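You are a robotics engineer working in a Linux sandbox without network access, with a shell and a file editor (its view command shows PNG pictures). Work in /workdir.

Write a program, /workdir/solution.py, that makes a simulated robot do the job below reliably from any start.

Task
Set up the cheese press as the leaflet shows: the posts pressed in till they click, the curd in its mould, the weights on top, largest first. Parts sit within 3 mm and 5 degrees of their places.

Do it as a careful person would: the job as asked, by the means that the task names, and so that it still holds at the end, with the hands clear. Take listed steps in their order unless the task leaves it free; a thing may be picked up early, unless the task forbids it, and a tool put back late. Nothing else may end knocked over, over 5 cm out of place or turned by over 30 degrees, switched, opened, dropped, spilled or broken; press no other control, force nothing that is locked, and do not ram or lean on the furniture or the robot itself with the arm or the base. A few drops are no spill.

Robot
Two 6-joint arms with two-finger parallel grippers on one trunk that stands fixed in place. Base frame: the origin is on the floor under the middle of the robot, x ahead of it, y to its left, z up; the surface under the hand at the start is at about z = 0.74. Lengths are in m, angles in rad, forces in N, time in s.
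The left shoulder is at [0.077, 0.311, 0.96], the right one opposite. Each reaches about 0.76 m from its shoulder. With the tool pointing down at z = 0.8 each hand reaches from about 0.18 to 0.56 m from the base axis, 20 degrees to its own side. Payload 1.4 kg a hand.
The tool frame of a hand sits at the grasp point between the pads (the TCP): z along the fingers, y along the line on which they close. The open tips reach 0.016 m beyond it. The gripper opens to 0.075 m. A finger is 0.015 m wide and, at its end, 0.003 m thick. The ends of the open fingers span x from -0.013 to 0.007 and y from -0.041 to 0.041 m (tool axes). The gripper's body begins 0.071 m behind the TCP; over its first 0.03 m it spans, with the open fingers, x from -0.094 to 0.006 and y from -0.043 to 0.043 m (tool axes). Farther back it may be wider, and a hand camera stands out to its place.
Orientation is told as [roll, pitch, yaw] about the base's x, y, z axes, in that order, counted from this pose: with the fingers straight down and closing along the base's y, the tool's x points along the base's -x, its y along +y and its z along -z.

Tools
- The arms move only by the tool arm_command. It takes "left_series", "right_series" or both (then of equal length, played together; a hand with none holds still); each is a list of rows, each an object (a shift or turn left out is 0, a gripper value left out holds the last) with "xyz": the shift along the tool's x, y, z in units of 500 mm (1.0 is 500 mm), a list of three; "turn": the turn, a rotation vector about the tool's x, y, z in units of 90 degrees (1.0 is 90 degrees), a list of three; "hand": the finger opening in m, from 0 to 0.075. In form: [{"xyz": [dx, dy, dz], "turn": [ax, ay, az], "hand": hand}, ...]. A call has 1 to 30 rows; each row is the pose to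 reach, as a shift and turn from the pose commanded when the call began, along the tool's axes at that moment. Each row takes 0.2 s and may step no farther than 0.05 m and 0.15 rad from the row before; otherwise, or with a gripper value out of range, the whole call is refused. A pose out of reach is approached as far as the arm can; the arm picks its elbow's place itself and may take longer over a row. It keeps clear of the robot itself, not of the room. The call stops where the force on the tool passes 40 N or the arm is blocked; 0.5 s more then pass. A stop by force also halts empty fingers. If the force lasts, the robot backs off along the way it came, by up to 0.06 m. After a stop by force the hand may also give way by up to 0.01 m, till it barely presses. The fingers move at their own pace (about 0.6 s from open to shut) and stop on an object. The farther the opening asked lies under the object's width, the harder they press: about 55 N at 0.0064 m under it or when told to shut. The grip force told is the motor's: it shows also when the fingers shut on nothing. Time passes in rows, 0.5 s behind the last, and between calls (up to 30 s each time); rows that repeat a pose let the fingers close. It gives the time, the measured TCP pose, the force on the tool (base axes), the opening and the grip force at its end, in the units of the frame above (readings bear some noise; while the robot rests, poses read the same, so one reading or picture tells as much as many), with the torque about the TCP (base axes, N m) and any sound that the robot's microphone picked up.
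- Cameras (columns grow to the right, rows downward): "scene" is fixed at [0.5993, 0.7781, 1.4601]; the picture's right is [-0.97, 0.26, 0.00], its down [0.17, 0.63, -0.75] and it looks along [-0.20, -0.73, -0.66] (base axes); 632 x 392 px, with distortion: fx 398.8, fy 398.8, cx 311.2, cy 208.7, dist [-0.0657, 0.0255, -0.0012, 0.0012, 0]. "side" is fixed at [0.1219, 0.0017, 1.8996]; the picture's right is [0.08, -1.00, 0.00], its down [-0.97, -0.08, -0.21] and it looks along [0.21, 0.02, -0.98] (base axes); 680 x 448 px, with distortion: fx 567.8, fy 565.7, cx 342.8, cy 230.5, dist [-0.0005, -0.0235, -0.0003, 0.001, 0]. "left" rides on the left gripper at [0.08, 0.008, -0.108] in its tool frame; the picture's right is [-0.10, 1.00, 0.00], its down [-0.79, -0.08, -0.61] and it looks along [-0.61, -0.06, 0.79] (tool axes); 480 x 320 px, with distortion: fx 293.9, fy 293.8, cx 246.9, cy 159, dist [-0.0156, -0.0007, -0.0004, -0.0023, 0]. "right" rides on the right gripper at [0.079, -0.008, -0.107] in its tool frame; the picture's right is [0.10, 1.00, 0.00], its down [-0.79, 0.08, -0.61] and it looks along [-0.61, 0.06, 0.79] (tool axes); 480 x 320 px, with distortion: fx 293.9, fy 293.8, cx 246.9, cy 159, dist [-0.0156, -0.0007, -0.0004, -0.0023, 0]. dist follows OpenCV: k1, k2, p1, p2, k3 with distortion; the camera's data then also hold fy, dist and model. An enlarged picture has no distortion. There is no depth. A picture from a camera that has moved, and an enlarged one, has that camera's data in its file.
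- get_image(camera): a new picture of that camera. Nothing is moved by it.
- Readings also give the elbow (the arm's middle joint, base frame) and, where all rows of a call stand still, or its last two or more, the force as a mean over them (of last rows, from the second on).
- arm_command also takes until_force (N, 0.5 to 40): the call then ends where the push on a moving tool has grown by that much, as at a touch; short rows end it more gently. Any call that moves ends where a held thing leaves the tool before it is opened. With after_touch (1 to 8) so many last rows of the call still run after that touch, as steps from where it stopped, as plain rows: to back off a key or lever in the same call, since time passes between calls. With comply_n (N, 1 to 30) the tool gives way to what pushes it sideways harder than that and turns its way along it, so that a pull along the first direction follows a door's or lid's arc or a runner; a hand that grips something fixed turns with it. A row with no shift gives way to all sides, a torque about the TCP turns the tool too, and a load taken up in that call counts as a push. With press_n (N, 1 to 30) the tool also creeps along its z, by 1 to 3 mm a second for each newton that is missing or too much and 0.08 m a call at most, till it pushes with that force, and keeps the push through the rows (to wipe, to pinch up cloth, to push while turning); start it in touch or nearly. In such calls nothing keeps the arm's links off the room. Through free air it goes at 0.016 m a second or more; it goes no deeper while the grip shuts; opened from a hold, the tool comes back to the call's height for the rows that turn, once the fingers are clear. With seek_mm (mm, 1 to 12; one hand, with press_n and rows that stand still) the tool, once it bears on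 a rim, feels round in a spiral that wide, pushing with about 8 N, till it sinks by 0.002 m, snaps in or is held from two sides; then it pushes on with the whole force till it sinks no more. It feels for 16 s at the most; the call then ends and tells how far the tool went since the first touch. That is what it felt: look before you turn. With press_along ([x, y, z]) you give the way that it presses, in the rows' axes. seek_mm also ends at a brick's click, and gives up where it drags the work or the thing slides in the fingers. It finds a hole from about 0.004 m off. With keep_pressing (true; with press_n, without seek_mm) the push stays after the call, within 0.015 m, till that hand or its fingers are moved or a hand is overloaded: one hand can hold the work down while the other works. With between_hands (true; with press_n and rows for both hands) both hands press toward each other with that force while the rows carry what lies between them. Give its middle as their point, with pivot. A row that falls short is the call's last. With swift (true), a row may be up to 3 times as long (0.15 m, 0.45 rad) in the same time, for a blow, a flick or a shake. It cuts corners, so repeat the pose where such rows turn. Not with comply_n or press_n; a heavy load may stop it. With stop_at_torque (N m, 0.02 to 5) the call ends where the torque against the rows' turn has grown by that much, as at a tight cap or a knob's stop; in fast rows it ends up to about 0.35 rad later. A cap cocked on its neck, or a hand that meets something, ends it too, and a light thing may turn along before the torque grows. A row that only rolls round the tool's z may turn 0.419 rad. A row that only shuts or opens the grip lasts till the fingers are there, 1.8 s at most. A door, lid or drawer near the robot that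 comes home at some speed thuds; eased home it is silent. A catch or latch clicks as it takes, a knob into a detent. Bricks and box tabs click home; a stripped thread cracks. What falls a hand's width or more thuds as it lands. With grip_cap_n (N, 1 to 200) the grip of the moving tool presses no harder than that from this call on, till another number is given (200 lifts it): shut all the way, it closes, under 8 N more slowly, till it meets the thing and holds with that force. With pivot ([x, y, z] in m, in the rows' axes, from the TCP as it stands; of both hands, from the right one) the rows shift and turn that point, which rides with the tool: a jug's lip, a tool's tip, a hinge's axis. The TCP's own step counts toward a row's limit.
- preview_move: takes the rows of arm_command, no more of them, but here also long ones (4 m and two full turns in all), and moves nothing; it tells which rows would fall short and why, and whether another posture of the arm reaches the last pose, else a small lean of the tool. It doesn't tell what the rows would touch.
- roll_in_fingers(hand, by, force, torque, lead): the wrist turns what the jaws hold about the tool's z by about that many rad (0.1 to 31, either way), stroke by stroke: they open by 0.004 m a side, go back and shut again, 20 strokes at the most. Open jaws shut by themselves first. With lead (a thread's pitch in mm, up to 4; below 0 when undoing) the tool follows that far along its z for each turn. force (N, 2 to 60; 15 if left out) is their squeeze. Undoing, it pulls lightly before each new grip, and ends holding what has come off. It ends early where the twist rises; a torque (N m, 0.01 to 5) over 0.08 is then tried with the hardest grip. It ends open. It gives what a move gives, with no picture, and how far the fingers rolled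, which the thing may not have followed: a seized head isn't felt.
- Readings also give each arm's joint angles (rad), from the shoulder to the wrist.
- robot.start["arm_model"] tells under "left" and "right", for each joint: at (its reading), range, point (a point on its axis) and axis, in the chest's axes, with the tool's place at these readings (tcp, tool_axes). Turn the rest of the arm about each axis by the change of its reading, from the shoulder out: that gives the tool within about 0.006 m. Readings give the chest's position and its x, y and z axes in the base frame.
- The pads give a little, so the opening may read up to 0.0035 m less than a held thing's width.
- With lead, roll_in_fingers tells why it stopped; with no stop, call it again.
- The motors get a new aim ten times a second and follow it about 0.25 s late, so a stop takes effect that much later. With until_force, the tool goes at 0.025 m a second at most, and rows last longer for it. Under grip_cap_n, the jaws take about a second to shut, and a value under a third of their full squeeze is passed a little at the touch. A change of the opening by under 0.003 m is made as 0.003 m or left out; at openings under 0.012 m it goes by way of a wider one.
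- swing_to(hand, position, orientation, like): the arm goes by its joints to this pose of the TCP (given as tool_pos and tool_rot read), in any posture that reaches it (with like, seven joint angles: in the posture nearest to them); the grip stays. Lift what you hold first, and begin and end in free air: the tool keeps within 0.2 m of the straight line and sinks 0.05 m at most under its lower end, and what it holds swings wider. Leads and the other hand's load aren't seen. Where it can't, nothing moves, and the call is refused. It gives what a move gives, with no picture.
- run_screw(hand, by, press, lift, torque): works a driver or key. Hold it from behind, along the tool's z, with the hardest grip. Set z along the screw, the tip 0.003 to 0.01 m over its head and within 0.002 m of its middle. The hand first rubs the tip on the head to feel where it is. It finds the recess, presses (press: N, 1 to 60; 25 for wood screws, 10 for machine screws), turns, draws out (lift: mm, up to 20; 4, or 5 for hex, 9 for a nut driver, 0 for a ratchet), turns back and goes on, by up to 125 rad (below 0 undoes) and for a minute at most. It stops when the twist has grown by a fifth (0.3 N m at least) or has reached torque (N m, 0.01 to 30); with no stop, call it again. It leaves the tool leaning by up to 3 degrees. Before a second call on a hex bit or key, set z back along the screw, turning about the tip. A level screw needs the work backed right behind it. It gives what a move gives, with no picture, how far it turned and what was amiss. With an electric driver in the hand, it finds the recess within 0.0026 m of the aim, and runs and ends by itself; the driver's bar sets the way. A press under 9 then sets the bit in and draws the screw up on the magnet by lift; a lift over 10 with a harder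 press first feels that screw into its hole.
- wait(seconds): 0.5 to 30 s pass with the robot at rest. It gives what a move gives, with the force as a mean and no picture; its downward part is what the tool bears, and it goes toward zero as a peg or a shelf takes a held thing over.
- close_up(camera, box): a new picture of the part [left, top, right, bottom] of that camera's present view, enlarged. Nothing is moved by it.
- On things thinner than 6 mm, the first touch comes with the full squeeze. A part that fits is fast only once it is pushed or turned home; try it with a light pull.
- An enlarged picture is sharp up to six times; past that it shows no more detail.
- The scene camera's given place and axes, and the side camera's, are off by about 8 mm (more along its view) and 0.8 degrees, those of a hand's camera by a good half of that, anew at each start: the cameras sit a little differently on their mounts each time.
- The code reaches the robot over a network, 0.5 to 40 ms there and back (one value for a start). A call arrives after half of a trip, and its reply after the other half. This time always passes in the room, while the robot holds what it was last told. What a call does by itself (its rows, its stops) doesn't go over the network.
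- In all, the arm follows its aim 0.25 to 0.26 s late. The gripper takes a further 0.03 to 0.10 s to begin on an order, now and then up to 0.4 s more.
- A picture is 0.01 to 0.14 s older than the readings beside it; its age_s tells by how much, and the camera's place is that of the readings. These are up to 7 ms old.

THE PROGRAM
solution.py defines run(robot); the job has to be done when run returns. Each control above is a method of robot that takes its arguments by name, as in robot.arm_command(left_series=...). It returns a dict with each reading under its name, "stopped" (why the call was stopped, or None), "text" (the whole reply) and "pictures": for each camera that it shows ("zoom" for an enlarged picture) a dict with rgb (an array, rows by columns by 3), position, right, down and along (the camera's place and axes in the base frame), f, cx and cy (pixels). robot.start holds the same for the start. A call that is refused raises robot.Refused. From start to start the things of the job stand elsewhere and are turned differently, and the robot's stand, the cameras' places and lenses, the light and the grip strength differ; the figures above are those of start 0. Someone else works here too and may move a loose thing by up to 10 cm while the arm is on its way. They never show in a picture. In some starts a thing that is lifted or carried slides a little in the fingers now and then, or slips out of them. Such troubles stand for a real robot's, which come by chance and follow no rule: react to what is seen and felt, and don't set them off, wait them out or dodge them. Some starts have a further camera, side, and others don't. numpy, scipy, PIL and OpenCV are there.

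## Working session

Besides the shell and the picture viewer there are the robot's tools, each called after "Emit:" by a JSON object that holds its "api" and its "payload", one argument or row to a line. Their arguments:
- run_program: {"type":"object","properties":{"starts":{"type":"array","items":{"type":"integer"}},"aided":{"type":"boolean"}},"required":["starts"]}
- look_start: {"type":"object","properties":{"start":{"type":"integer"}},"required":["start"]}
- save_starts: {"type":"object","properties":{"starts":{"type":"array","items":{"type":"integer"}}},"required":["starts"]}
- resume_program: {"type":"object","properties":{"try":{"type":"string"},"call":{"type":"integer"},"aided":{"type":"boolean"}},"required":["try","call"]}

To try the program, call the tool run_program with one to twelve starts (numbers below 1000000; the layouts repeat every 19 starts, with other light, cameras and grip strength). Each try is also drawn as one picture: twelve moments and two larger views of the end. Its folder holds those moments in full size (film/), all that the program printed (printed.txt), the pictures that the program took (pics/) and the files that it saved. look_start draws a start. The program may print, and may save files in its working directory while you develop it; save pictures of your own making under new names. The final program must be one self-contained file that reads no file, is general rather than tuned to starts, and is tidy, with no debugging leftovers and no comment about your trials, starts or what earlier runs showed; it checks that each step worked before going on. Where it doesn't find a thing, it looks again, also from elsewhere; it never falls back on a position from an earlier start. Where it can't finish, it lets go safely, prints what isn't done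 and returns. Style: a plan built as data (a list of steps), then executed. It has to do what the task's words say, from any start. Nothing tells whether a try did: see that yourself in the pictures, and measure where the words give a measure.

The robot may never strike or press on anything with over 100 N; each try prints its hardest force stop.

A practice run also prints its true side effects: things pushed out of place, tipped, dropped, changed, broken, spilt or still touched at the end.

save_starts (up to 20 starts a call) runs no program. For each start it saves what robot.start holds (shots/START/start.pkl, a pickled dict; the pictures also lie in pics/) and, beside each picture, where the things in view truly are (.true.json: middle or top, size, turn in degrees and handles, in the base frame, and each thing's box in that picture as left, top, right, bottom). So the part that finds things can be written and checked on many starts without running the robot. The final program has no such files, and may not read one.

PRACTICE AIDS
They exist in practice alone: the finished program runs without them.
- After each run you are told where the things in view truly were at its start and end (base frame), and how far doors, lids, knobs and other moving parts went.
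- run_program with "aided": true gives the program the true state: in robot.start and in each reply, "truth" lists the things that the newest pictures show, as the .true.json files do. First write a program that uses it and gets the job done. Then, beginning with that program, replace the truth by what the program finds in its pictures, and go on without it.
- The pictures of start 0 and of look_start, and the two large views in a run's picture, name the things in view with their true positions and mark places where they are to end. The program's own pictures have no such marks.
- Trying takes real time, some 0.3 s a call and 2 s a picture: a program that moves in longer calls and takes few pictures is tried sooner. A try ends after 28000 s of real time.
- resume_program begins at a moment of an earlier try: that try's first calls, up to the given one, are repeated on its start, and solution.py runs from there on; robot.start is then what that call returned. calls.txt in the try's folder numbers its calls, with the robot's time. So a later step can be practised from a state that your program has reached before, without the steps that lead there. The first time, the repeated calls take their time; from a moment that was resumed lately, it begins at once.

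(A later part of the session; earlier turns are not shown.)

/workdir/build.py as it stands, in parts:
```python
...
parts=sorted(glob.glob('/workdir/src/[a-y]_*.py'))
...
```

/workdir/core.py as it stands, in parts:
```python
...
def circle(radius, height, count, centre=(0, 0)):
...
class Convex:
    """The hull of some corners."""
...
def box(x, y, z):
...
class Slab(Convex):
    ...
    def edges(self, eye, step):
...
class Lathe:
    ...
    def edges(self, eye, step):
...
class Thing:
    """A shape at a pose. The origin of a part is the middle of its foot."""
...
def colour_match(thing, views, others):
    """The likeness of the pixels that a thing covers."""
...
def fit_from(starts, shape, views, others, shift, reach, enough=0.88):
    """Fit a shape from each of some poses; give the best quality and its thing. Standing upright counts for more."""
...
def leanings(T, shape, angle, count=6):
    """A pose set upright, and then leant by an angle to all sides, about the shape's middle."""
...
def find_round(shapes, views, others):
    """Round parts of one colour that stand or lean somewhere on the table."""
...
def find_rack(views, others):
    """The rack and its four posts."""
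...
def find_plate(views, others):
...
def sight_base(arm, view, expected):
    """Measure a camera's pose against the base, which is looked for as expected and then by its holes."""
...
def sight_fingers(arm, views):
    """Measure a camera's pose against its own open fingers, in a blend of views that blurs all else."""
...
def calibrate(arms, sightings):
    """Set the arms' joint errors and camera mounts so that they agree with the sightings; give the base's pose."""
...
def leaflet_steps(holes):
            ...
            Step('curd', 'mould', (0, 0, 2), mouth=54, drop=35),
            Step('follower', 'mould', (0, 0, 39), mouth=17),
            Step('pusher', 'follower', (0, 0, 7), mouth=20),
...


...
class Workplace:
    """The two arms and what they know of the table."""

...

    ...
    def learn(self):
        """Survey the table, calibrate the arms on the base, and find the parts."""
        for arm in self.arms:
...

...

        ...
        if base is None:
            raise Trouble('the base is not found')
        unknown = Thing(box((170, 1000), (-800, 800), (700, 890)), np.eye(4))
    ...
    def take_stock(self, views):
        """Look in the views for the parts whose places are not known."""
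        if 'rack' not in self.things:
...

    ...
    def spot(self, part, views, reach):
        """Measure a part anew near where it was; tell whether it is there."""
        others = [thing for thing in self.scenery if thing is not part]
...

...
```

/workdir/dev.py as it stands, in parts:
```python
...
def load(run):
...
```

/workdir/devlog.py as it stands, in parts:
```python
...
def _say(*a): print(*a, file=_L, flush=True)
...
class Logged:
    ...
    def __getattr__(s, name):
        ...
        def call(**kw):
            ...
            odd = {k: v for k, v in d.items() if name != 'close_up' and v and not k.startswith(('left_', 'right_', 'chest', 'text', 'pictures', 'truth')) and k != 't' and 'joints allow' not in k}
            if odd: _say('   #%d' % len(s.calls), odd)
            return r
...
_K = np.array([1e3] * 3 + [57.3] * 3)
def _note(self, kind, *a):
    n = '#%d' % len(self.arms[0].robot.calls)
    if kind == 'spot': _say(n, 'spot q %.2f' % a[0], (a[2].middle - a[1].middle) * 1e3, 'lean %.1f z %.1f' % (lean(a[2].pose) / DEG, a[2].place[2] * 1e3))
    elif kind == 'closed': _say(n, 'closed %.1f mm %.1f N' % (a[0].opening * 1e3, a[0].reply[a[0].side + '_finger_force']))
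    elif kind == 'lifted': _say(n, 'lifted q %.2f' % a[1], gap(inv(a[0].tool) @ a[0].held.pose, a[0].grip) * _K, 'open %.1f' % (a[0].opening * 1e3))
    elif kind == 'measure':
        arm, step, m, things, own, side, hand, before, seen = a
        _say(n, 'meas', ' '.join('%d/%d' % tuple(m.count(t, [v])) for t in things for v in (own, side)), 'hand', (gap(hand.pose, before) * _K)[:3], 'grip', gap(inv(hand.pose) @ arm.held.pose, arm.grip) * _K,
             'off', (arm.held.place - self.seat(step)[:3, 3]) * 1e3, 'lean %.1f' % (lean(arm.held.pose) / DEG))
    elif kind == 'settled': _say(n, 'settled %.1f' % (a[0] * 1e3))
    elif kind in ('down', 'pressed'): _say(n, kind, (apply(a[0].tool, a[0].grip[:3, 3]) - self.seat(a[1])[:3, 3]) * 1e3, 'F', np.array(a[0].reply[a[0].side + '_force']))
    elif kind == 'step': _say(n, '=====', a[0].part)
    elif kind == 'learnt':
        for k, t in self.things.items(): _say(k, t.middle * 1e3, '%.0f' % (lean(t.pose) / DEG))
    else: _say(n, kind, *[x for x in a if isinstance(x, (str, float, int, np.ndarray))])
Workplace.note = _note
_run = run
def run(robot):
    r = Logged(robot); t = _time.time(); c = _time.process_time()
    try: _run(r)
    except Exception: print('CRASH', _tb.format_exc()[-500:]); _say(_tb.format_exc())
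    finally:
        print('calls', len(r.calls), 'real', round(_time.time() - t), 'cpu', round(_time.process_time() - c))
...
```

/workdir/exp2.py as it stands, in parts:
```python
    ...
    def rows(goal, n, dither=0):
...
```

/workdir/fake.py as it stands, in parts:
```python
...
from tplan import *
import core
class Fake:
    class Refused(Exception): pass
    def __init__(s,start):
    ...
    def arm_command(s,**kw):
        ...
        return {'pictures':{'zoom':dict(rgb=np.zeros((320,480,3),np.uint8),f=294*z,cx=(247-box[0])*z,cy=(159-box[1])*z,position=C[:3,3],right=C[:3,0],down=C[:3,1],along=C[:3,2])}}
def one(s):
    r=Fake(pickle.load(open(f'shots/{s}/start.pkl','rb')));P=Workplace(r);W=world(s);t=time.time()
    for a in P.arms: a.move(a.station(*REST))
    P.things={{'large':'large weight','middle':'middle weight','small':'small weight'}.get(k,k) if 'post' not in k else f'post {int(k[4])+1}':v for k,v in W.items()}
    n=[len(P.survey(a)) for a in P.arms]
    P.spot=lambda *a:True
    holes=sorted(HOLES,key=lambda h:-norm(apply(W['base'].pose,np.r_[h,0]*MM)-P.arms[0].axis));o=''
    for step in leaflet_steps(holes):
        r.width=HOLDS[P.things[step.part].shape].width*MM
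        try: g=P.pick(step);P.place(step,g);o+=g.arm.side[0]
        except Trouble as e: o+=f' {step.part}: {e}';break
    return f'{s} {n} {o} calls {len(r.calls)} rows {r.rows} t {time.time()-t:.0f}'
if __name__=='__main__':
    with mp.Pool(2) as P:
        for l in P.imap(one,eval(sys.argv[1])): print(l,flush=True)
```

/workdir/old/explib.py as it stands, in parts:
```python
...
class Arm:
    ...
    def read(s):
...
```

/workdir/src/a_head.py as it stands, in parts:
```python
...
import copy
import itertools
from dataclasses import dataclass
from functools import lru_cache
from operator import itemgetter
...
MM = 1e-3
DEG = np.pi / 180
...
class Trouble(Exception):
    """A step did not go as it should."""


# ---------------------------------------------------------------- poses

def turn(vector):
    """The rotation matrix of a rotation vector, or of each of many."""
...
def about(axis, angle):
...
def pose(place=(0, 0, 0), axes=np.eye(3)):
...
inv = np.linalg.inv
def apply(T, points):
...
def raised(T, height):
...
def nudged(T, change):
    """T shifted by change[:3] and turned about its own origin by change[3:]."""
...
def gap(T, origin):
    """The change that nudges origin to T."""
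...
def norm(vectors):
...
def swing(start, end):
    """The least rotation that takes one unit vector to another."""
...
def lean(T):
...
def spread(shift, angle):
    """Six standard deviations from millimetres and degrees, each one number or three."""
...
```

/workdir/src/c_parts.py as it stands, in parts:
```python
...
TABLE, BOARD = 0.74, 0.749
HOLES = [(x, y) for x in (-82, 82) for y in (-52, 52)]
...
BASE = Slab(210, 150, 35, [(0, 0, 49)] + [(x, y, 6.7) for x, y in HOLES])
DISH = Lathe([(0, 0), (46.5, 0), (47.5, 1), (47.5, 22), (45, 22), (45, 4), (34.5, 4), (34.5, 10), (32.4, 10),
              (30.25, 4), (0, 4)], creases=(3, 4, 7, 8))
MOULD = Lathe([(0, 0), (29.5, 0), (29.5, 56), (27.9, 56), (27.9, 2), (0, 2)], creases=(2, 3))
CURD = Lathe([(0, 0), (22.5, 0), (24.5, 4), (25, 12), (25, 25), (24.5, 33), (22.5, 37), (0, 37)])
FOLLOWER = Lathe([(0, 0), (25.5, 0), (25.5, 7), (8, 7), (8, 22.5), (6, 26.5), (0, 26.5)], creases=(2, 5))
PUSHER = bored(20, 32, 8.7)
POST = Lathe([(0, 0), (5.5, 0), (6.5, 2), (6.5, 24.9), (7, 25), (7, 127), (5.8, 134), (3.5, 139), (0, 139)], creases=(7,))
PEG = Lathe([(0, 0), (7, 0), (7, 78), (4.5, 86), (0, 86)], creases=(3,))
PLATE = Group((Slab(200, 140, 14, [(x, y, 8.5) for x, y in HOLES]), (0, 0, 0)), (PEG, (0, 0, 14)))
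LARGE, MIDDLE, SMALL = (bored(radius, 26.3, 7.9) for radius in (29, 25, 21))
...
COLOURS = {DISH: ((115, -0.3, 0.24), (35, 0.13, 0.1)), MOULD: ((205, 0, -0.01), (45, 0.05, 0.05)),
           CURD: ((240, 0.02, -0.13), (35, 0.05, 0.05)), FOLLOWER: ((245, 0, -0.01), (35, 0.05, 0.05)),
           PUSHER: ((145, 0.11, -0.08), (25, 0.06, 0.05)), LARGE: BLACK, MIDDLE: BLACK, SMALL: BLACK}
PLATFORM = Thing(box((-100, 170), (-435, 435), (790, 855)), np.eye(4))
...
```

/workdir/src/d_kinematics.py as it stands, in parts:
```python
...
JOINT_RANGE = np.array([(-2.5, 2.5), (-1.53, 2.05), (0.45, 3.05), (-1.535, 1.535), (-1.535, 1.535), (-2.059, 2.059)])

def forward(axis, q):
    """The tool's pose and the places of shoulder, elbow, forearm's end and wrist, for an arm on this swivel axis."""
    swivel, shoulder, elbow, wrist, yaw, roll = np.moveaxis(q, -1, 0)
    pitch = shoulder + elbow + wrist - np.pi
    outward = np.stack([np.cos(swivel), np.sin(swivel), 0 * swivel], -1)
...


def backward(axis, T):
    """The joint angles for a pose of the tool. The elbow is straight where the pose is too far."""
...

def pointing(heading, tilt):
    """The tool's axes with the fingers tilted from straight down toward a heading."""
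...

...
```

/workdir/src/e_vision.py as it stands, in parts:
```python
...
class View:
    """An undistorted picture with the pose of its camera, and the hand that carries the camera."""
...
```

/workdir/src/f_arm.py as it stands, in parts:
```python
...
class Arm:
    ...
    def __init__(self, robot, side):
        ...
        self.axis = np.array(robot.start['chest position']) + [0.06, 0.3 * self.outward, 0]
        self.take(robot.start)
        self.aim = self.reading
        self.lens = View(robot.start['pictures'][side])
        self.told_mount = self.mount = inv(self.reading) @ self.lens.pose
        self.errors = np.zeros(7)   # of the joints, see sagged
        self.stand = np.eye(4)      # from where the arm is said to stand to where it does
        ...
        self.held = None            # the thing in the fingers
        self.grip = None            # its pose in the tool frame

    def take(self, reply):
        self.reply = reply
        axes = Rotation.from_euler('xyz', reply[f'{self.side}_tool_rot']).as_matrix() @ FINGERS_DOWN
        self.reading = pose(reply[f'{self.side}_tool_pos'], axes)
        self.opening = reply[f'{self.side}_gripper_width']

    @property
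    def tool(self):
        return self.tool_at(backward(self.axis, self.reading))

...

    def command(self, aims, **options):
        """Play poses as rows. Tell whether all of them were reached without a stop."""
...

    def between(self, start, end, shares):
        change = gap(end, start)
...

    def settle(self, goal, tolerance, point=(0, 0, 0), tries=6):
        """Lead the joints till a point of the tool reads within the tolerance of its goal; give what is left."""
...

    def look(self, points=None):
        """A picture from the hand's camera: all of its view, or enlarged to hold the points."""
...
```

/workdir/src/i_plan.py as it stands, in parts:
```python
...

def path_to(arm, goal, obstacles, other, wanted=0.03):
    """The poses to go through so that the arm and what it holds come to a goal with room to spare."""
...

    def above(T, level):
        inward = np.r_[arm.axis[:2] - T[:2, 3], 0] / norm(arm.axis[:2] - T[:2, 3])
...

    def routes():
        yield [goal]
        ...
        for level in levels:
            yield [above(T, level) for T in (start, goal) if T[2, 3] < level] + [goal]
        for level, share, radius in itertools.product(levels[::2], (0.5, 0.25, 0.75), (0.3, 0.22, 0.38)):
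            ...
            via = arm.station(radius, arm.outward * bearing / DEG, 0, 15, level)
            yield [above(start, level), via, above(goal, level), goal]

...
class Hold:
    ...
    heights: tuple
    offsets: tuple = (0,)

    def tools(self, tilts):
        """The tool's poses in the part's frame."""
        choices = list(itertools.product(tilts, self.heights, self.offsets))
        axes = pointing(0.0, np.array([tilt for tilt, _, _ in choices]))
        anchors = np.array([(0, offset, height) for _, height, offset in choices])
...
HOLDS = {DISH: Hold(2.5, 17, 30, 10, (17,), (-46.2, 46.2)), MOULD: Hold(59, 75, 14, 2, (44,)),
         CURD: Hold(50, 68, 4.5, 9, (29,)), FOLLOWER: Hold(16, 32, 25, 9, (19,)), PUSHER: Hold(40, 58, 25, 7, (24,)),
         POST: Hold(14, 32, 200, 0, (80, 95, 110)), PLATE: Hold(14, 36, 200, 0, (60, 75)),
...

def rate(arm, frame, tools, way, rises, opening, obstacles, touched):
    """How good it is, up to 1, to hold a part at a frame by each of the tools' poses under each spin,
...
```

View /workdir/v/a.png

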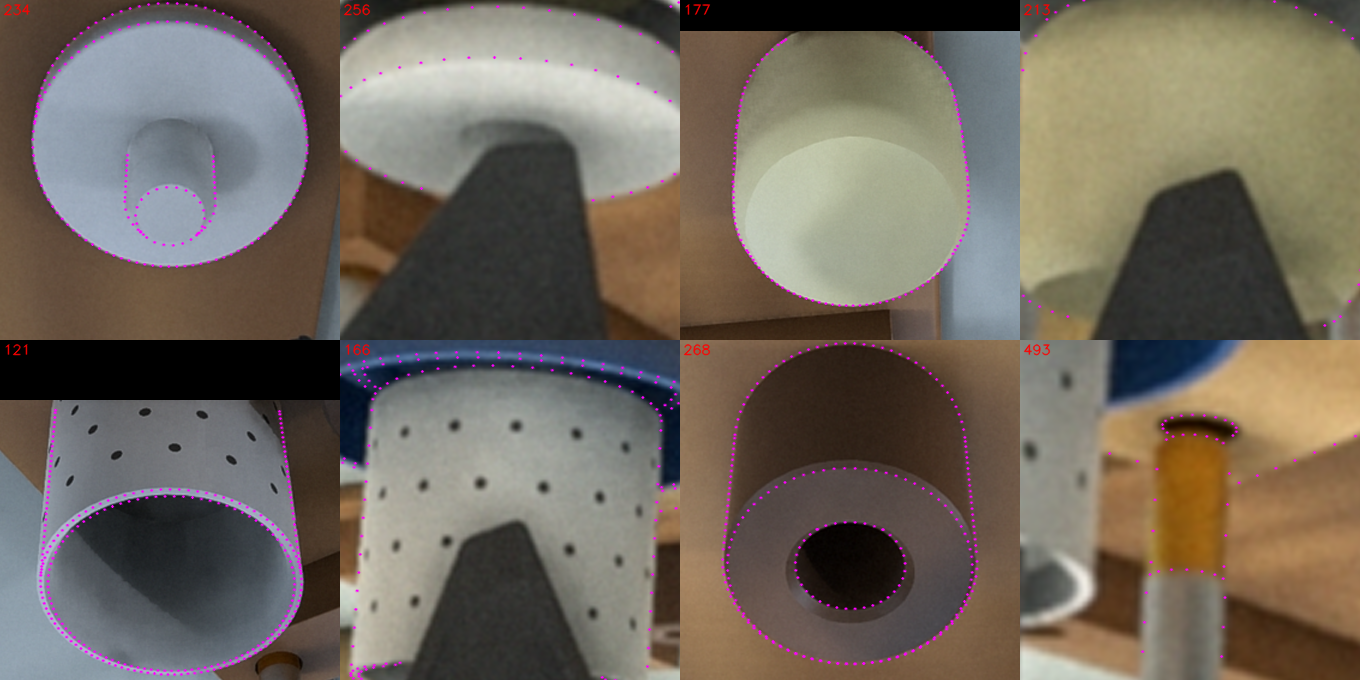

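```bash
cd /workdir; python - <<'E'
p='src/c_parts.py';s=open(p).read()
s=s.replace("(24.5, 33), (22.5, 37), (0, 37)])","(24.5, 33), (22.5, 37), (0, 37)], creases=(6,))")
s=s.replace("(25.5, 7), (8, 7), (8, 22.5), (6, 26.5), (0, 26.5)]","(25.5, 8), (8, 8), (8, 23), (6, 27), (0, 27)]")
s=s.replace("[(0, 0), (5.5, 0), (6.5, 2), (6.5, 24.9), (7, 25), (7, 127)","[(0, 0), (5, 0), (6.3, 3), (6.3, 24.9), (7, 25), (7, 127)")
open(p,'w').write(s)

p='src/d_kinematics.py';s=open(p).read()
s=s.replace('''def pointing(''','''def jacobian(axis, q):
    """How the tool shifts and turns with each joint, as columns."""
    here = forward(axis, q)[0]
    return np.array([gap(there, here) for there in forward(axis, q + 1e-4 * np.eye(6))[0]]).T / 1e-4


def pointing(''')
s=s.replace("\n\n\ndef forward","\nSTIFFNESS = np.array([80, 110, 110, 50, 30, 20])  # N m / rad\n\n\ndef forward")
open(p,'w').write(s)

p='src/e_vision.py';s=open(p).read()
s+='''def along_axis(thing, views, others, offsets):
    """Of some shifts along a thing's own axis, the one that lays its outline best on the pictures' edges."""
    others = [other for other in others if other is not thing]

    def support(offset):
        moved, total = Thing(thing.shape, thing.pose @ pose(Z * offset)), 0
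        for view in views:
            points, pixels, normals = outline(moved, view, others)
            if len(points):
                strengths = crossings(view, pixels, normals, round(max(1.5, MM * view.scale(moved.middle))))[1].max(1)
                total += (strengths / (strengths + 3) - 0.35).sum()
        return total

    return max(offsets, key=support)


'''
open(p,'w').write(s)

p='src/f_arm.py';s=open(p).read()
s=s.replace('''        self.take(robot.start)
        self.aim = self.reading
        self.lens = View(robot.start['pictures'][side])
        self.told_mount = self.mount = inv(self.reading) @ self.lens.pose
''','')
s=s.replace('''        self.grip = None            # its pose in the tool frame
''','''        self.grip = None            # its pose in the tool frame
        self.sounds = ''
        self.take(robot.start)
        self.aim = self.reading
        self.lens = View(robot.start['pictures'][side])
        self.told_mount = self.mount = inv(self.reading) @ self.lens.pose
''')
s=s.replace('''        self.opening = reply[f'{self.side}_gripper_width']
''','''        self.opening = reply[f'{self.side}_gripper_width']
        self.sounds += str(reply.get('heard') or '')
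        if self.held:
            self.held.pose = self.tool @ self.grip
''')
a=s.index('    def command(');b=s.index('    def between(')
s=s[:a]+'''    def play(self, rows, **options):
        """Send rows. Tell whether they could be reached; a stop is a trouble."""
        self.take(self.robot.arm_command(**{f'{self.side}_series': rows}, **options))
        stopped = self.reply['stopped']
        if not stopped and not any('out of reach' in key for key in self.reply):
            return True
        self.aim, self.lead = self.reading, np.zeros(6)
        if stopped and 'left the tool' in stopped:
            self.held = None
            raise Trouble(f'it slipped out of the {self.side} hand')
        if stopped:
            raise Stopped(f'the {self.side} arm was stopped')
        return False

    def follow(self, aims):
        for begin in range(0, len(aims), 30):
            steps = inv(self.aim) @ aims[begin:begin + 30]
            turns = Rotation.from_matrix(steps[:, :3, :3]).as_rotvec()
            if not self.play([{'xyz': (step[:3, 3] / 0.5).tolist(), 'turn': (turned / (np.pi / 2)).tolist()}
                              for step, turned in zip(steps, turns)]):
                raise Trouble(f'a pose was out of the {self.side} arm\\'s reach')
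            self.aim = self.aim @ steps[-1]

    def move(self, *goals, pace=1.0, rows=2):
        """Go through the goals: straight where the tool hardly turns, else by the joints."""
        aims = [self.aim]
        for goal in goals:
            start, end = aims[-1], forward(self.axis, np.clip(self.joints_for(goal) + self.lead, *JOINT_RANGE.T))[0]
            probe = self.between(start, end, np.linspace(0, 1, 13))
            hops = np.array([gap(b, a) for a, b in zip(probe, probe[1:])])
            swept = np.abs(np.diff(backward(self.axis, probe), axis=0)).max()
            length = 12 * max(norm(hops[:, :3]).max() / 0.04, norm(hops[:, 3:]).max() / 0.12, swept / 0.14) / pace
            for count in itertools.count(rows):
                speeds = np.minimum(0.3 * np.minimum(np.arange(1, count + 1), np.arange(count, 0, -1)), 1)
                if speeds.sum() >= length:
                    break
            aims.extend(self.between(start, end, np.cumsum(speeds) / speeds.sum()))
        self.follow(np.array(aims[1:]))

'''+s[b:]
a=s.index('    def settle(');b=s.index('    def look(')
s=s[:a]+'''    def miss(self, goal):
        """The shift and turn that the foot of what is held, or else the tool, lacks of its goal."""
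        point = pose(self.grip[:3, 3] if self.held else 0 * Z)
        return gap(goal @ point, self.tool @ point)

    def correct(self, goal, miss):
        """Lead the joints so as to make up for most of a miss. Small turns are left to friction."""
        point = pose(self.grip[:3, 3] if self.held else 0 * Z)
        change = 0.8 * np.r_[miss[:3], miss[3:] * max(0, 1 - 0.5 * DEG / (norm(miss[3:]) + 1e-9))]
        self.lead = self.lead + self.joints_for(nudged(goal @ point, change) @ inv(point)) - self.joints_for(goal)

    def settle(self, goal, sideways, upward, tries):
        """Go to a goal and correct till the readings are within the tolerances; give the miss that is left."""
        while True:
            self.move(goal, pace=0.5, rows=3)
            miss, tries = self.miss(goal), tries - 1
            if not tries or (norm(miss[:2]) < sideways and abs(miss[2]) < upward and norm(miss[3:]) < 1.3 * DEG):
                return miss
            self.correct(goal, miss)

    def set_fingers(self, opening, **options):
        self.play([{'hand': float(np.clip(opening, 0, OPEN))}] + [{}] * 3, **options)

'''+s[b:]
open(p,'w').write(s)

p='src/a_head.py';s=open(p).read()
s=s.replace('''    """A step did not go as it should."""
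''','''    """A step did not go as it should."""


class Stopped(Trouble):
    """An arm met too much force."""
''').replace("import itertools\n","import itertools\nfrom contextlib import contextmanager\n")
open(p,'w').write(s)

p='src/i_plan.py';s=open(p).read()
s=s.replace("CURD: Hold(50, 68, 4.5, 9, (29,)), FOLLOWER: Hold(16, 32, 25, 9, (19,))","CURD: Hold(50, 68, 2.5, 9, (29,)), FOLLOWER: Hold(16, 32, 25, 9, (20,))")
a=s.index('def rate(')
s=s[:a]+'''def rate(arm, frame, tools, rises, opening, obstacles, touched):
    """How good it is, up to 1, to hold a part at a frame by each of the tool's poses under each spin,
    and to move up from there by each of the rises."""
    poses = np.array([raised(frame, rise) @ SPINS @ tools[:, None] for rise in rises])
    obstacles = [thing for thing in obstacles if thing not in touched]
    scores = np.minimum(arm.leeway(poses).min(0) / 0.2, 1)
    for level in poses:
        kept = scores > 0
        if kept.any():
            room = np.minimum(hand_room(level[kept], opening, obstacles, touched), elbow_room(arm, level[kept]))
            scores[kept] = np.minimum(scores[kept], room / 0.012)
    return scores - 0.04 * np.abs(arm.joints_for(poses[0])[..., 4:]).sum(-1)


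@dataclass
class Site:
    """Where a part is to be let go, from how high it comes down there, and what it is set on or in."""
    pose: np.ndarray
    rise: float
    hosts: list
    aligned: bool = False  # it fits only as the pose is turned, or half a turn from that

    def rate(self, arm, part, tools, obstacles):
        """The scores of the tool's poses under each spin."""
        others = [thing for thing in obstacles if thing is not part]
        touched = [thing for thing in self.hosts if thing is not part] + [Thing(part.shape, self.pose)]
        return rate(arm, self.pose, tools, (0, self.rise), HOLDS[part.shape].release * MM, others, touched)


@dataclass
class Grasp:
    score: float
    arm: Arm
    tool: np.ndarray  # in the part's frame


def plan_grasp(arm, part, site, obstacles):
    """The best way for an arm to take a part and to set it on a site."""
    hold = HOLDS[part.shape]
    tools = hold.tools(np.arange(-35, 56, 5) * DEG)
    taking = rate(arm, part.pose, tools, (0, 0.025, 0.055), hold.opening * MM, obstacles, [FLOOR, part, *site.hosts])
    setting = site.rate(arm, part, tools, obstacles)
    if site.aligned:
        setting = np.maximum(setting, np.roll(setting, len(SPINS) // 2, axis=1))
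    else:
        setting = setting.max(1, keepdims=True)
    awkward = 0.15 * np.abs(np.arcsin(tools[:, 0, 2]) - 12 * DEG) + 3 * np.maximum(tools[:, 2, 3] - 0.08, 0)
    scores = np.minimum(taking, setting) + 0.1 * (taking + setting - 2) - awkward[:, None]
    choice, spin = np.unravel_index(scores.argmax(), scores.shape)
    return Grasp(scores.max(), arm, SPINS[spin] @ tools[choice])


def plan_spin(arm, site, obstacles):
    """The best spin of the part that an arm holds on a site, and its score."""
    tool = inv(arm.grip)
    scores = site.rate(arm, arm.held, tool[None], obstacles)[0]
    choices = (0, len(SPINS) // 2) if site.aligned else range(len(SPINS))
    best = max(choices, key=scores.__getitem__)
    return SPINS[best], scores[best]


'''
s=s.replace('''    offsets: tuple = (0,)
''','''    offsets: tuple = (0,)

    @property
    def release(self):
        return min(self.width + 12, 75)
''')
open(p,'w').write(s)
E
cat > src/j_job.py <<'E'
# ---------------------------------------------------------------- the plan

@dataclass(frozen=True)
class Put:
    """Bring a part to its seat. Heights and places are in millimetres."""
    part: str
    guide: str        # the part that centres it
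    seat: tuple       # where its foot ends, in the guide's frame
    mouth: float      # how high over the seat its foot is when it meets the guide
    drop: float = 0   # how high over the seat it is let go

    def __str__(self):
        return f'put the {self.part} in its place'


@dataclass(frozen=True)
class Press:
    """Push a part down till it clicks."""
    part: str

    def __str__(self):
        return f'press {self.part} in till it clicks'


def leaflet_steps(holes):
    steps = [Put('dish', 'base', (0, 0, 29), mouth=6),
             Put('mould', 'dish', (0, 0, 4), mouth=7),
             Put('curd', 'mould', (0, 0, 3.5), mouth=53, drop=34),
             Put('follower', 'mould', (0, 0, 40.5), mouth=16),
             Put('pusher', 'follower', (0, 0, 9), mouth=18)]
    for number, hole in enumerate(holes, 1):
        steps += [Put(f'post {number}', 'base', (*hole, 16.5), mouth=19), Press(f'post {number}')]
    return steps + [Put('plate', 'base', (0, 0, 114.5), mouth=40),
                    Put('large weight', 'plate', (0, 0, 14), mouth=86),
                    Put('middle weight', 'plate', (0, 0, 40.3), mouth=60),
                    Put('small weight', 'plate', (0, 0, 66.6), mouth=34)]


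ROUND_PARTS = [{DISH: 'dish'}, {MOULD: 'mould'}, {CURD: 'curd'}, {FOLLOWER: 'follower'}, {PUSHER: 'pusher'},
               {LARGE: 'large weight', MIDDLE: 'middle weight', SMALL: 'small weight'}]

# Stations from which the table is surveyed: radius, bearing, roll, tilt.
SURVEY = [(0.2, 65, -75, -5), (0.24, 40, -40, -5), (0.33, 35, 0, 3), (0.33, 20, 0, 20), (0.33, -10, 0, 20),
          (0.33, -40, 0, 20), (0.33, -35, 0, 3), (0.33, 0, 0, 3), (0.24, -5, 0, -3), (0.25, -50, -30, -5),
          (0.22, -35, 85, -5), (0.2, 10, 80, -5)]
REST = (0.22, 35, 0, 0)

# Views of the base for the calibration: distance, roll, tilt.
CALIBRATION = [(0.30, -70, 15), (0.38, -40, 35), (0.29, -10, 0), (0.36, 20, 25), (0.29, 75, 5), (0.36, 55, 35),
               (0.42, 0, 40), (0.25, 0, 20)]

PARTS_LAYER = Thing(box((170, 1000), (-800, 800), (700, 790)), np.eye(4))
POSTS_LAYER = Thing(box((170, 1000), (-800, 800), (700, 890)), np.eye(4))
IN_FINGERS = spread((2, 0.7, 2), (1.5, 4, 1.5))


# ---------------------------------------------------------------- knowing the table

class Workplace:
    """The two arms and what they know of the table."""

    def __init__(self, robot):
        self.arms = [Arm(robot, 'left'), Arm(robot, 'right')]
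        self.things = {}
        self.fixtures = [FLOOR, PLATFORM]
        self.seated = []    # the parts on the base
        self.vacated = []   # flat places that parts have been taken from

    @property
    def base(self):
        return self.things['base']

    @property
    def obstacles(self):
        return self.fixtures + list(self.things.values())

    @property
    def scenery(self):
        return [PLATFORM] + list(self.things.values())

    def other(self, arm):
        return self.arms[arm is self.arms[0]]

    def note(self, *args):
        pass

    @contextmanager
    def keeping_high(self):
        """Stay above anything that may stand on the table."""
        self.fixtures.append(POSTS_LAYER)
        try:
            yield
        finally:
            self.fixtures.remove(POSTS_LAYER)

    def go(self, arm, goal):
        arm.move(*path_to(arm, goal, self.obstacles + [PARTS_LAYER], self.other(arm)))

    def rest(self, arm):
        if norm(arm.miss(arm.station(*REST)) * LEVERS) > 0.02:
            self.go(arm, arm.station(*REST))

    def regard(self, arm, target, distance, heading, tilt):
        """Bring a camera to where it sees a target, about as asked; tell whether it could."""
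        tools = vantages(arm, target, distance, heading, tilt, self.obstacles + [PARTS_LAYER], self.other(arm))
        if len(tools):
            self.go(arm, tools[0])
        return len(tools) > 0

    def survey(self, arm, shift=0):
        views = []
        for radius, bearing, roll, tilt in SURVEY:
            tool = arm.station(radius, bearing + shift, roll, tilt)
            if arm.leeway(tool) > 0.02 and hand_room(tool[None], OPEN, self.obstacles)[0] > 0.025:
                self.go(arm, tool)
                views.append(arm.look())
        self.rest(arm)
        return views

    def learn(self):
        """Survey the table, calibrate the arms on the base, and find the parts."""
        for arm in self.arms:
            arm.move(arm.station(*REST))
        surveys = {arm: self.survey(arm) for arm in self.arms}
        sightings, base = [], None

        def sight(arm, view):
            nonlocal base
            arm.locate(view)
            if base is None or len(outline(Thing(BASE, base), view, [PLATFORM])[0]) > 60:
                sighting = sight_base(arm, view, base)
                if sighting:
                    sightings.append(sighting)
                    base = calibrate(self.arms, sightings)

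        for arm, views in surveys.items():
            for view in views:
                sight(arm, view)
        if base is None:
            raise Trouble('the base is not found')
        with self.keeping_high():
            for arm, views in surveys.items():
                closer = []
                for distance, roll, tilt in CALIBRATION:
                    target = apply(base, Z * BASE.height)
                    if self.regard(arm, target, distance, arm.bearing(target) + arm.outward * roll * DEG, tilt * DEG):
                        closer.append(arm.look())
                        sight(arm, closer[-1])
                self.rest(arm)
                sightings += filter(None, [sight_fingers(arm, views + closer)])
        self.things['base'] = Thing(BASE, calibrate(self.arms, sightings))
        self.take_stock([arm.locate(view) for arm, views in surveys.items() for view in views])
        far = max(thing.place[0] for name, thing in self.things.items() if name in ('rack', 'base')) / MM + 45
        self.fixtures.append(Thing(Convex([(x, y, z) for y in (-300, 300) for x, z in (
            (far, 740), (far + 135, 1010), (far + 400, 1010), (far + 400, 740))]), np.eye(4)))

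    def take_stock(self, views):
        """Look in the views for the parts whose places are not known."""
        if 'rack' not in self.things:
            found = find_rack(views, self.scenery)
            if found:
                self.things['rack'] = found[0]
                self.things.update({f'post {number}': post for number, post in enumerate(found[1], 1)})
        if 'plate' not in self.things:
            found = find_plate(views, self.scenery)
            if found:
                self.things['plate'] = found
        for names in ROUND_PARTS:
            shapes = [shape for shape, name in names.items() if name not in self.things]
            self.things.update({names[shape]: thing for shape, thing in find_round(shapes, views, self.scenery).items()})

    def search(self, name):
        """Find a part that is not where it was: first near there, then all over the table."""
        lost = self.things.pop(name, None)
        with self.keeping_high():
            if lost:
                near, views = np.r_[lost.place[:2], BOARD], []
                for arm in sorted(self.arms, key=lambda arm: norm(near - arm.axis)):
                    self.rest(self.other(arm))
                    for roll in (-50, 0, 50):
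                        if self.regard(arm, near, 0.36, arm.bearing(near) + roll * DEG, 5 * DEG):
                            views.append(arm.look())
                    self.take_stock(views)
                    self.note('searched', name, views)
                    if name in self.things:
                        return
            for shift in (12, -8):
                for arm in self.arms:
                    self.rest(arm)
                self.take_stock([view for arm in self.arms for view in self.survey(arm, shift)])
                if name in self.things:
                    return
        raise NotFound(f'the {name} is not to be found')

    def spot(self, part, views, reach):
        """Measure a part anew near where it was; tell whether it is there."""
        others = [thing for thing in self.scenery if thing is not part]
        start = pose(slide(part, views[0], others, 2 * reach)) @ part.pose
        starts = [start, part.pose]
        if part.shape in COLOURS:
            starts += leanings(start, part.shape, 15 * DEG)
        quality, found = fit_from(starts, part.shape, views, others, 5, reach)
        self.note('spot', quality, part, found, colour_match(found, views, others) if part.shape in COLOURS else 1)
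        if quality < 0.6:
            return False
        if part.shape is not PLATE:
            found.pose = pose(found.place, swing(part.pose[:3, 2], found.pose[:3, 2]) @ part.pose[:3, :3])
        part.pose = found.pose
        return True


# ---------------------------------------------------------------- the work

class Worker(Workplace):
    """Carries out the steps."""

    def do(self, step):
        """Carry out a step, and try again where it goes wrong."""
        action = {Put: self.put, Press: self.press}[type(step)]
        for _ in range(6):
            try:
                return action(step)
            except NotFound:
                raise
            except Trouble as trouble:
                print(f'{step.part}: {trouble}')
                self.note('trouble', str(trouble))
                self.back_off()
        raise Trouble(f'could not {step}')

    def back_off(self):
        """Raise the hands that are low, with what they hold."""
        for arm in self.arms:
            if not arm.held and arm.opening < OPEN - 0.005:
                arm.set_fingers(arm.opening + 0.012)
            if arm.tool[2, 3] < 0.97:
                arm.move(above(arm, arm.tool, arm.tool[2, 3] + 0.06), pace=0.5)

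    def seat(self, step):
        return pose(apply(self.things[step.guide].pose, np.array(step.seat) * MM), self.base.pose[:3, :3])

    def site(self, step):
        return Site(raised(self.seat(step), step.drop * MM), (step.mouth - step.drop + 20) * MM,
                    [self.base] + self.seated, step.part == 'plate')

    def put(self, step):
        arm = next((arm for arm in self.arms if arm.held), None)
        if not arm:
            arm, view = self.look_over(step.part, self.site(step))
            part = self.things[step.part]
            if norm(part.place - self.seat(step)[:3, 3]) < 0.008 and self.inspect(arm, step):
                return
            self.grasp(plan_grasp(arm, part, self.site(step), self.obstacles), part, view)
            self.lift(arm)
        self.bring(arm, step)
        self.let_go(arm)
        if not self.inspect(arm, step):
            raise Trouble('it does not sit as it should')

    # ------------------------------------------------------------ taking a part

    def look_over(self, name, site):
        """Look at a part from above with the arm that suits it best; give that arm and its view."""
        for _ in range(3):
            part = self.things.get(name)
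            if part:
                grasp = max((plan_grasp(arm, part, site, self.obstacles) for arm in self.arms), key=lambda g: g.score)
                arm, tool = grasp.arm, part.pose @ grasp.tool
                self.note('grasp', grasp)
                self.rest(self.other(arm))
                arm.drift = np.eye(4)
                if self.regard(arm, part.middle, 0.24 + part.shape.size, np.arctan2(-tool[0, 1], tool[1, 1]), 10 * DEG):
                    view = arm.look(apply(part.pose, part.shape.skin * 1.5))
                    if self.spot(part, [view], 6 * MM):
                        return arm, view
            self.search(name)
        raise Trouble('it is not seen well enough')

    def grasp(self, grasp, part, *views):
        """Come down on a part, looking at it on the way, and shut the fingers on it."""
        arm, hold = grasp.arm, HOLDS[part.shape]
        self.note('grasp', grasp)
        if grasp.score < 0:
            raise Trouble('there is no way to take it')
        arm.set_fingers(hold.opening * MM)
        self.go(arm, raised(part.pose @ grasp.tool, 0.055))
        for heights in ((0.025, 0), (0,)):
            if not self.spot(part, [arm.look(apply(part.pose, part.shape.skin * 1.2)), *views], 3 * MM):
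                raise Trouble('it is not where it was')
            for height in heights:
                goal = raised(part.pose @ grasp.tool, height)
                if norm(arm.miss(goal)[:3]) > 1.5 * MM:
                    arm.settle(goal, 1.5 * MM, 1.5 * MM + 0.1 * height, tries=4)
        arm.set_fingers(0, grip_cap_n=hold.force)
        self.note('closed', arm)
        if not max(hold.width - 5, 1) < arm.opening / MM < hold.width + 3:
            arm.set_fingers(hold.opening * MM)
            raise Trouble('the fingers did not shut on it')
        arm.held, arm.grip = part, inv(arm.tool) @ part.pose
        arm.grip[1, 3] += inv(grasp.tool)[1, 3] - arm.grip[1, 3]

    def lift(self, arm):
        part, start = arm.held, arm.held.pose
        arm.settle(raised(arm.tool, 0.055), 4 * MM, 5 * MM, tries=3)
        self.check_grip(arm, arm.look(apply(part.pose, part.shape.skin * 1.2)))
        if lean(start) < 4 * DEG and part.shape is not POST and start[2, 3] < BOARD + 0.006:
            self.vacated.append(start[:3, 3])

    def check_grip(self, arm, view):
        """See how the part lies in the fingers; it may have slid or turned."""
        part, others, tool = arm.held, [thing for thing in self.scenery if thing is not arm.held], arm.tool

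        def fitted(start):
            thing = Thing(part.shape, start)
            return fit([thing], [view], [Freedom([thing], tool, IN_FINGERS)], others, 3 * MM).quality(thing), thing

        quality, found = fitted(tool @ arm.grip)
        slid = along_axis(found, [view], others, np.arange(-40, 7, 1.5) * MM)
        if abs(slid) > 2 * MM:
            quality, found = max((quality, found), fitted(found.pose @ pose(Z * slid)), key=by_score)
        if quality < 0.6:
            quality, found = max([(quality, found)] + [
                fitted(tool @ pose(axes=about(Y, angle * DEG)) @ inv(tool) @ raised(tool @ arm.grip, -fall * MM))
                for angle in (-24, -12, 0, 12, 24) for fall in (0, 6, 12)], key=by_score)
        self.note('grip', arm, quality, found, slid)
        if quality < 0.45 or arm.opening / MM < HOLDS[part.shape].width - 7:
            arm.held = None
            raise Trouble('it is not in the fingers')
        part.pose, arm.grip = found.pose, inv(tool) @ found.pose

    # ------------------------------------------------------------ seating it

    def post_watcher(self, arm, part, mouth, tool):
        """Bring the idle hand to where it sees a part at its guide's mouth past the working hand."""
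        watcher, target = self.other(arm), mouth[:3, 3]
        blocks = [(thing, 2 * MM) for thing in self.scenery + [Thing(arm.hand.shape, tool)] if thing is not part]
        points = apply(raised(mouth, 5 * MM), part.shape.skin)
        tools = vantages(watcher, target, 0.32, watcher.bearing(target), 30 * DEG, self.obstacles, arm, tool)[:120]
        own = target - apply(tool, arm.mount[:3, 3])

        def worth(rank):
            eye = apply(tools[rank], watcher.mount[:3, 3])
            across = norm(np.cross(own, target - eye)) / norm(own) / norm(target - eye)
            return unhidden(points, eye, blocks, np.ones(len(points), bool)).mean() + across - 0.002 * rank

        if len(tools):
            self.go(watcher, tools[max(range(len(tools)), key=worth)])

    def measure(self, arm, step, reach):
        """Look with both hands; correct what is known of the hands, the part and its guide. Give the part's quality."""
        watcher, part, guide = self.other(arm), self.things[step.part], self.things[step.guide]
        points = np.vstack([apply(thing.pose, thing.shape.skin) for thing in (part, self.base)])
        hand, views = arm.hand, [arm.look(points), watcher.look(points)]
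        before = [view.pose for view in views]
        freedoms = [Freedom([views[0], hand], hand.pose, spread(2, 0.4)), Freedom([views[1]], before[1], spread(2, 0.3))]
        if arm.held:
            self.check_grip(arm, views[0])
            freedoms[0].members.append(part)
            freedoms.append(Freedom([part], hand.pose, IN_FINGERS))
        else:
            part.pose = raised(part.pose, along_axis(part, views, self.scenery + [hand], np.arange(-9, 40, 1.5) * MM))
            freedoms.append(loose(part, 2, 3))
        things = [part, self.base]
        if guide is not self.base:
            things.append(guide)
            freedoms.append(loose(guide, 0.7, 0.3))
        match = fit(things, views, freedoms, self.scenery + [hand], reach)
        self.note('measure', arm, step, match, things, views, hand)
        for each, view, told in zip((arm, watcher), views, before):
            each.drift = view.pose @ inv(told) @ each.drift
        if arm.held:
            arm.grip = inv(hand.pose) @ part.pose
        return match.quality(part)

    def bring(self, arm, step):
        """Carry the part over its seat, line it up, and lower it into its guide."""
        part = arm.held
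        spin, score = plan_spin(arm, self.site(step), self.obstacles)
        self.note('spin', score)

        def tool_at(height, aside=(0, 0)):
            return pose(np.r_[aside, height] * MM) @ self.seat(step) @ spin @ inv(arm.grip)

        def offset():
            return (part.place - self.seat(step)[:3, 3]) / MM

        self.post_watcher(arm, part, raised(self.seat(step), step.mouth * MM), tool_at(step.mouth))
        self.go(arm, tool_at(step.mouth + 22))
        self.measure(arm, step, 5 * MM)
        for _ in range(4):
            self.note('settled', arm.settle(tool_at(step.mouth + 4), 0.8 * MM, 2 * MM, tries=6))
            self.measure(arm, step, 2 * MM)
            if norm(offset()[:2]) < 1.1 and lean(part.pose) < 1.5 * DEG:
                break
        heights = np.linspace(step.mouth - 4, step.drop, 1 + int((step.mouth - step.drop) / 14))
        for height in [*heights[:-1], step.drop]:
            last = height == step.drop
            miss = arm.settle(tool_at(height), (0.9 if last else 1.5) * MM, (1.5 if last else 4) * MM, tries=2 + last)
            self.note('down', arm, step)
            for radius in (2.5, 4.5):
                if miss[2] < -4 * MM:
                    ring = radius * circle(1, 0, 8)[0][:, :2]
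                    arm.move(*(tool_at(height, aside) for aside in ring), tool_at(height))
                    miss = arm.miss(tool_at(height))
                    self.note('wiggled', arm, step)
            if miss[2] < -7 * MM:
                break
        self.measure(arm, step, 2 * MM)
        if offset()[2] > step.drop * 1.2 + 3.5:
            arm.lead = np.zeros(6)
            raise Trouble('it does not go into its place')

    def let_go(self, arm):
        """Open the fingers, and rise from the part."""
        part, arm.held = arm.held, None
        arm.set_fingers(HOLDS[part.shape].release * MM)
        arm.lead = np.zeros(6)
        arm.move(above(arm, arm.tool, arm.tool[2, 3] + 0.045), pace=0.5)

    def inspect(self, arm, step):
        """Tell whether a part sits in its place."""
        part = self.things[step.part]
        part.pose = raised(part.pose, self.seat(step)[2, 3] - part.place[2])
        quality = self.measure(arm, step, 2.5 * MM)
        offset = part.place - self.seat(step)[:3, 3]
        sits = quality > 0.45 and norm(offset[:2]) < 3.5 * MM and abs(offset[2]) < 3 * MM and lean(part.pose) < 6 * DEG
        if sits:
            self.seated.append(part)
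        return sits

    # ------------------------------------------------------------ pressing it home

    def press(self, step):
        post = self.things[step.part]
        site = Site(post.pose, 0.01, [self.base] + self.seated, aligned=True)
        grasp = max((plan_grasp(arm, post, site, self.obstacles) for arm in self.arms), key=lambda g: g.score)
        arm = grasp.arm
        self.grasp(grasp, post)
        goal, lead, arm.sounds = pose(post.place) @ pose(axes=swing(post.pose[:3, 2], Z) @ post.pose[:3, :3]) @ inv(arm.grip), arm.lead, ''
        push = jacobian(arm.axis, arm.joints_for(goal)).T @ np.r_[-Z, 0 * Z] / STIFFNESS
        try:
            for force in (8, 7, 6, 5, 4, 4, 3, 3, 3, 3, 3, 3):
                arm.lead = arm.lead + force * push
                arm.move(goal, pace=0.5, rows=3)
                self.note('pressing', arm, goal)
                if arm.sounds:
                    break
                arm.correct(goal, arm.miss(goal) * [1, 1, 0, 1, 1, 1])
            arm.lead = lead
            arm.move(goal, pace=0.5)
        except Stopped:
            pass
        self.let_go(arm)
        if not arm.sounds:
            raise Trouble('it did not click')


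def run(robot):
    worker = Worker(robot)
    worker.learn()
    worker.note('learnt')
    holes = sorted(HOLES, key=lambda hole: -norm(apply(worker.base.pose, np.r_[hole, 0] * MM) - worker.arms[0].axis))
    for step in leaflet_steps(holes):
        worker.note('step', step)
        worker.do(step)
    for arm in worker.arms:
        worker.rest(arm)
E
python - <<'E'
p='/workdir/src/i_plan.py';s=open(p).read()
old=s[s.index("    def above(T, level):"):s.index("    def routes():")]
s=s.replace(old,'')
s=s.replace("def path_to(",'''def above(arm, T, level):
    """A pose raised to a level, and drawn toward the shoulder as far as the arm needs."""
    inward = np.r_[arm.axis[:2] - T[:2, 3], 0] / norm(arm.axis[:2] - T[:2, 3])
    tools = pose(np.outer(np.arange(0, 0.15, 0.01), inward)) @ raised(T, max(level - T[2, 3], 0))
    return tools[(arm.leeway(tools) > 0.03).argmax()]


def path_to(''').replace("above(T, level) for","above(arm, T, level) for").replace("[above(start, level), via, above(goal, level), goal]","[above(arm, start, level), via, above(arm, goal, level), goal]")
open(p,'w').write(s)
p='/workdir/src/a_head.py';s=open(p).read()
s=s.replace('''class Stopped(''','''class NotFound(Trouble):
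    """A part is nowhere on the table."""


class Stopped(''')
open(p,'w').write(s)
p='/workdir/devlog.py';s=open(p).read()
a=s.index("def _note(");b=s.index("Workplace.note")
s=s[:a]+'''def _note(self, kind, *a):
    n = '#%d' % len(self.arms[0].robot.calls)
    if kind == 'spot': _say(n, 'spot q %.2f c %.2f' % (a[0], a[3]), (a[2].middle - a[1].middle) * 1e3, 'lean %.1f z %.1f' % (lean(a[2].pose) / DEG, a[2].place[2] * 1e3))
    elif kind == 'closed': _say(n, 'closed %.1f mm %.1f N' % (a[0].opening * 1e3, a[0].reply[a[0].side + '_finger_force']))
    elif kind == 'grasp': _say(n, 'grasp', a[0].arm.side, 'score %.2f tilt %.0f h %.0f' % (a[0].score, np.degrees(np.arcsin(a[0].tool[2, 0])) * -1, a[0].tool[2, 3] * 1e3))
    elif kind == 'grip':
        g = gap(inv(a[0].tool) @ a[2].pose, a[0].grip) * _K
        if norm(g) > 3 or a[1] < 0.7: _say(n, 'grip q %.2f' % a[1], g, 'slid %.1f open %.1f' % (a[3] * 1e3, a[0].opening * 1e3))
    elif kind == 'measure':
        arm, step, m, things, views, hand = a; part = things[0]
        _say(n, 'meas' if arm.held else 'insp', ' '.join('%d/%d' % tuple(m.count(t, [v])) for t in things for v in views), 'hand', (gap(hand.pose, arm.tool) * _K)[:3],
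             'off', (part.place - self.seat(step)[:3, 3]) * 1e3, 'lean %.1f' % (lean(part.pose) / DEG))
    elif kind == 'settled': _say(n, 'settled', a[0][:3] * 1e3)
    elif kind in ('down', 'wiggled'): _say(n, kind, (apply(a[0].tool, a[0].grip[:3, 3]) - self.seat(a[1])[:3, 3]) * 1e3, 'F', np.array(a[0].reply[a[0].side + '_force']))
    elif kind == 'pressing':
        r = a[0].reply; q = backward(a[0].axis, a[0].reading); W = np.r_[r[a[0].side + '_force'], r[a[0].side + '_wrist_torque']]
        _say(n, kind, a[0].miss(a[1]) * _K, 'W', W, 'lag', ((backward(a[0].axis, a[0].aim) - q) * 1e3).round(), 'tau', -jacobian(a[0].axis, q).T @ W)
    elif kind == 'step': _say(n, '=====', type(a[0]).__name__, a[0].part)
    elif kind == 'learnt':
        _say(' '.join('%s %s/%.0f' % (k, (t.middle * 1e3).round().astype(int), lean(t.pose) / DEG) for k, t in self.things.items()))
    else: _say(n, kind, *[x for x in a if isinstance(x, (str, float, int, np.ndarray))])
'''+s[b:]
s=s.replace("if odd: _say('   #%d' % len(s.calls), odd)","if odd: _say('   #%d' % len(s.calls), {k: str(v)[:110] for k, v in odd.items() if not k.startswith('stopped in')})")
s=s.replace("print('CRASH', _tb.format_exc()[-500:])","print('CRASH', _tb.format_exc()[-200:])")
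open(p,'w').write(s)
p='/workdir/fake.py';s=open(p).read()
a=s.index("def one(s):");b=s.index("if __name__")
s=s[:a]+'''def one(s):
    r=Fake(pickle.load(open(f'shots/{s}/start.pkl','rb')));P=Worker(r);W=world(s);t=time.time();o=[]
    for a in P.arms: a.move(a.station(*REST))
    P.things={{'large':'large weight','middle':'middle weight','small':'small weight'}.get(k,k) if 'post' not in k else f'post {int(k[4])+1}':v for k,v in W.items()}
    far=max(W['rack'].place[0],W['base'].place[0])/MM+45
    P.fixtures.append(Thing(Convex([(x,y,z) for y in(-300,300) for x,z in((far,740),(far+135,1010),(far+400,1010),(far+400,740))]),np.eye(4)))
    P.spot=lambda *a:True;P.check_grip=lambda *a:None;P.measure=lambda *a:1
    def note(k,*a):
        if k=='pressing': a[0].sounds='snap'
        if k=='spin' and a[0]<0.5: o.append(f'{step.part} spin {a[0]:.1f}')
        if k=='closed' and a[0].side!=('left' if step.part[:4] not in('plat','larg','midd','smal') else 'right'): o.append(f'{step.part} by {a[0].side}')
        if k in('trouble','staged'): o.append(f'{step.part} {k} {a[0] if a else ""}')
    P.note=note
    holes=sorted(HOLES,key=lambda h:-norm(apply(W['base'].pose,np.r_[h,0]*MM)-P.arms[0].axis))
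    for step in leaflet_steps(holes):
        r.width=HOLDS[P.things[step.part].shape].width*MM
        try: P.do(step)
        except Trouble as e: o.append(f'FAIL {e}');break
    return f'{s} {list(dict.fromkeys(o))} calls {len(r.calls)} t {time.time()-t:.0f}'
'''+s[b:]
s=s.replace("import core\n","import core\ncore.print=lambda *a:None\n")
open(p,'w').write(s)
E
python build.py devlog.py; OMP_NUM_THREADS=1 python fake.py "range(19)"
```

```text
0 ['post 1 by right', 'post 2 by right', 'post 4 by right'] calls 302 t 19
1 ['post 1 by right', 'post 4 by right', 'small weight by left', 'small weight trouble the left arm finds no free way'] calls 309 t 21
2 ['post 1 by right', 'post 2 by right'] calls 300 t 15
3 ['post 1 by right', 'post 2 by right', 'post 4 by right'] calls 304 t 19
4 ['post 4 by right', 'large weight by left', 'large weight trouble the left arm finds no free way', 'small weight by left'] calls 305 t 21
5 ['post 1 by right', 'post 3 by right'] calls 302 t 15
6 ['post 1 by right', 'post 3 by right', 'small weight by left', 'small weight trouble the left arm finds no free way'] calls 307 t 12
7 ['post 1 by right', 'post 2 by right', 'post 4 by right'] calls 301 t 18
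8 ['post 1 by right', 'post 2 by right', 'post 4 by right'] calls 301 t 17
9 ['post 2 by right', 'large weight by left'] calls 302 t 23
10 ['post 1 by right', 'large weight by left', 'large weight trouble the left arm finds no free way', 'small weight by left', 'small weight trouble the left arm finds no free way'] calls 308 t 17
11 ['post 1 by right', 'post 4 by right', 'small weight by left'] calls 305 t 16
12 ['post 1 by right', 'post 3 by right', 'small weight by left'] calls 301 t 22
13 ['post 1 by right', 'large weight by left', 'large weight trouble the left arm finds no free way'] calls 307 t 20
14 ['post 1 by right', 'post 3 by right', 'post 4 by right'] calls 303 t 22
15 ['large weight by left', 'middle weight by left', 'middle weight trouble the left arm finds no free way', 'FAIL could not put the middle weight in its place'] calls 284 t 17
16 ['large weight by left', 'small weight by left'] calls 305 t 21
17 ['dish by right', 'post 1 trouble the right arm finds no free way', 'FAIL could not put the post 1 in its place'] calls 105 t 10
18 ['post 1 by right', 'post 2 by right', 'post 4 by right', 'large weight by left', 'large weight trouble the left arm finds no free way', 'small weight by left'] calls 311 t 17
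```

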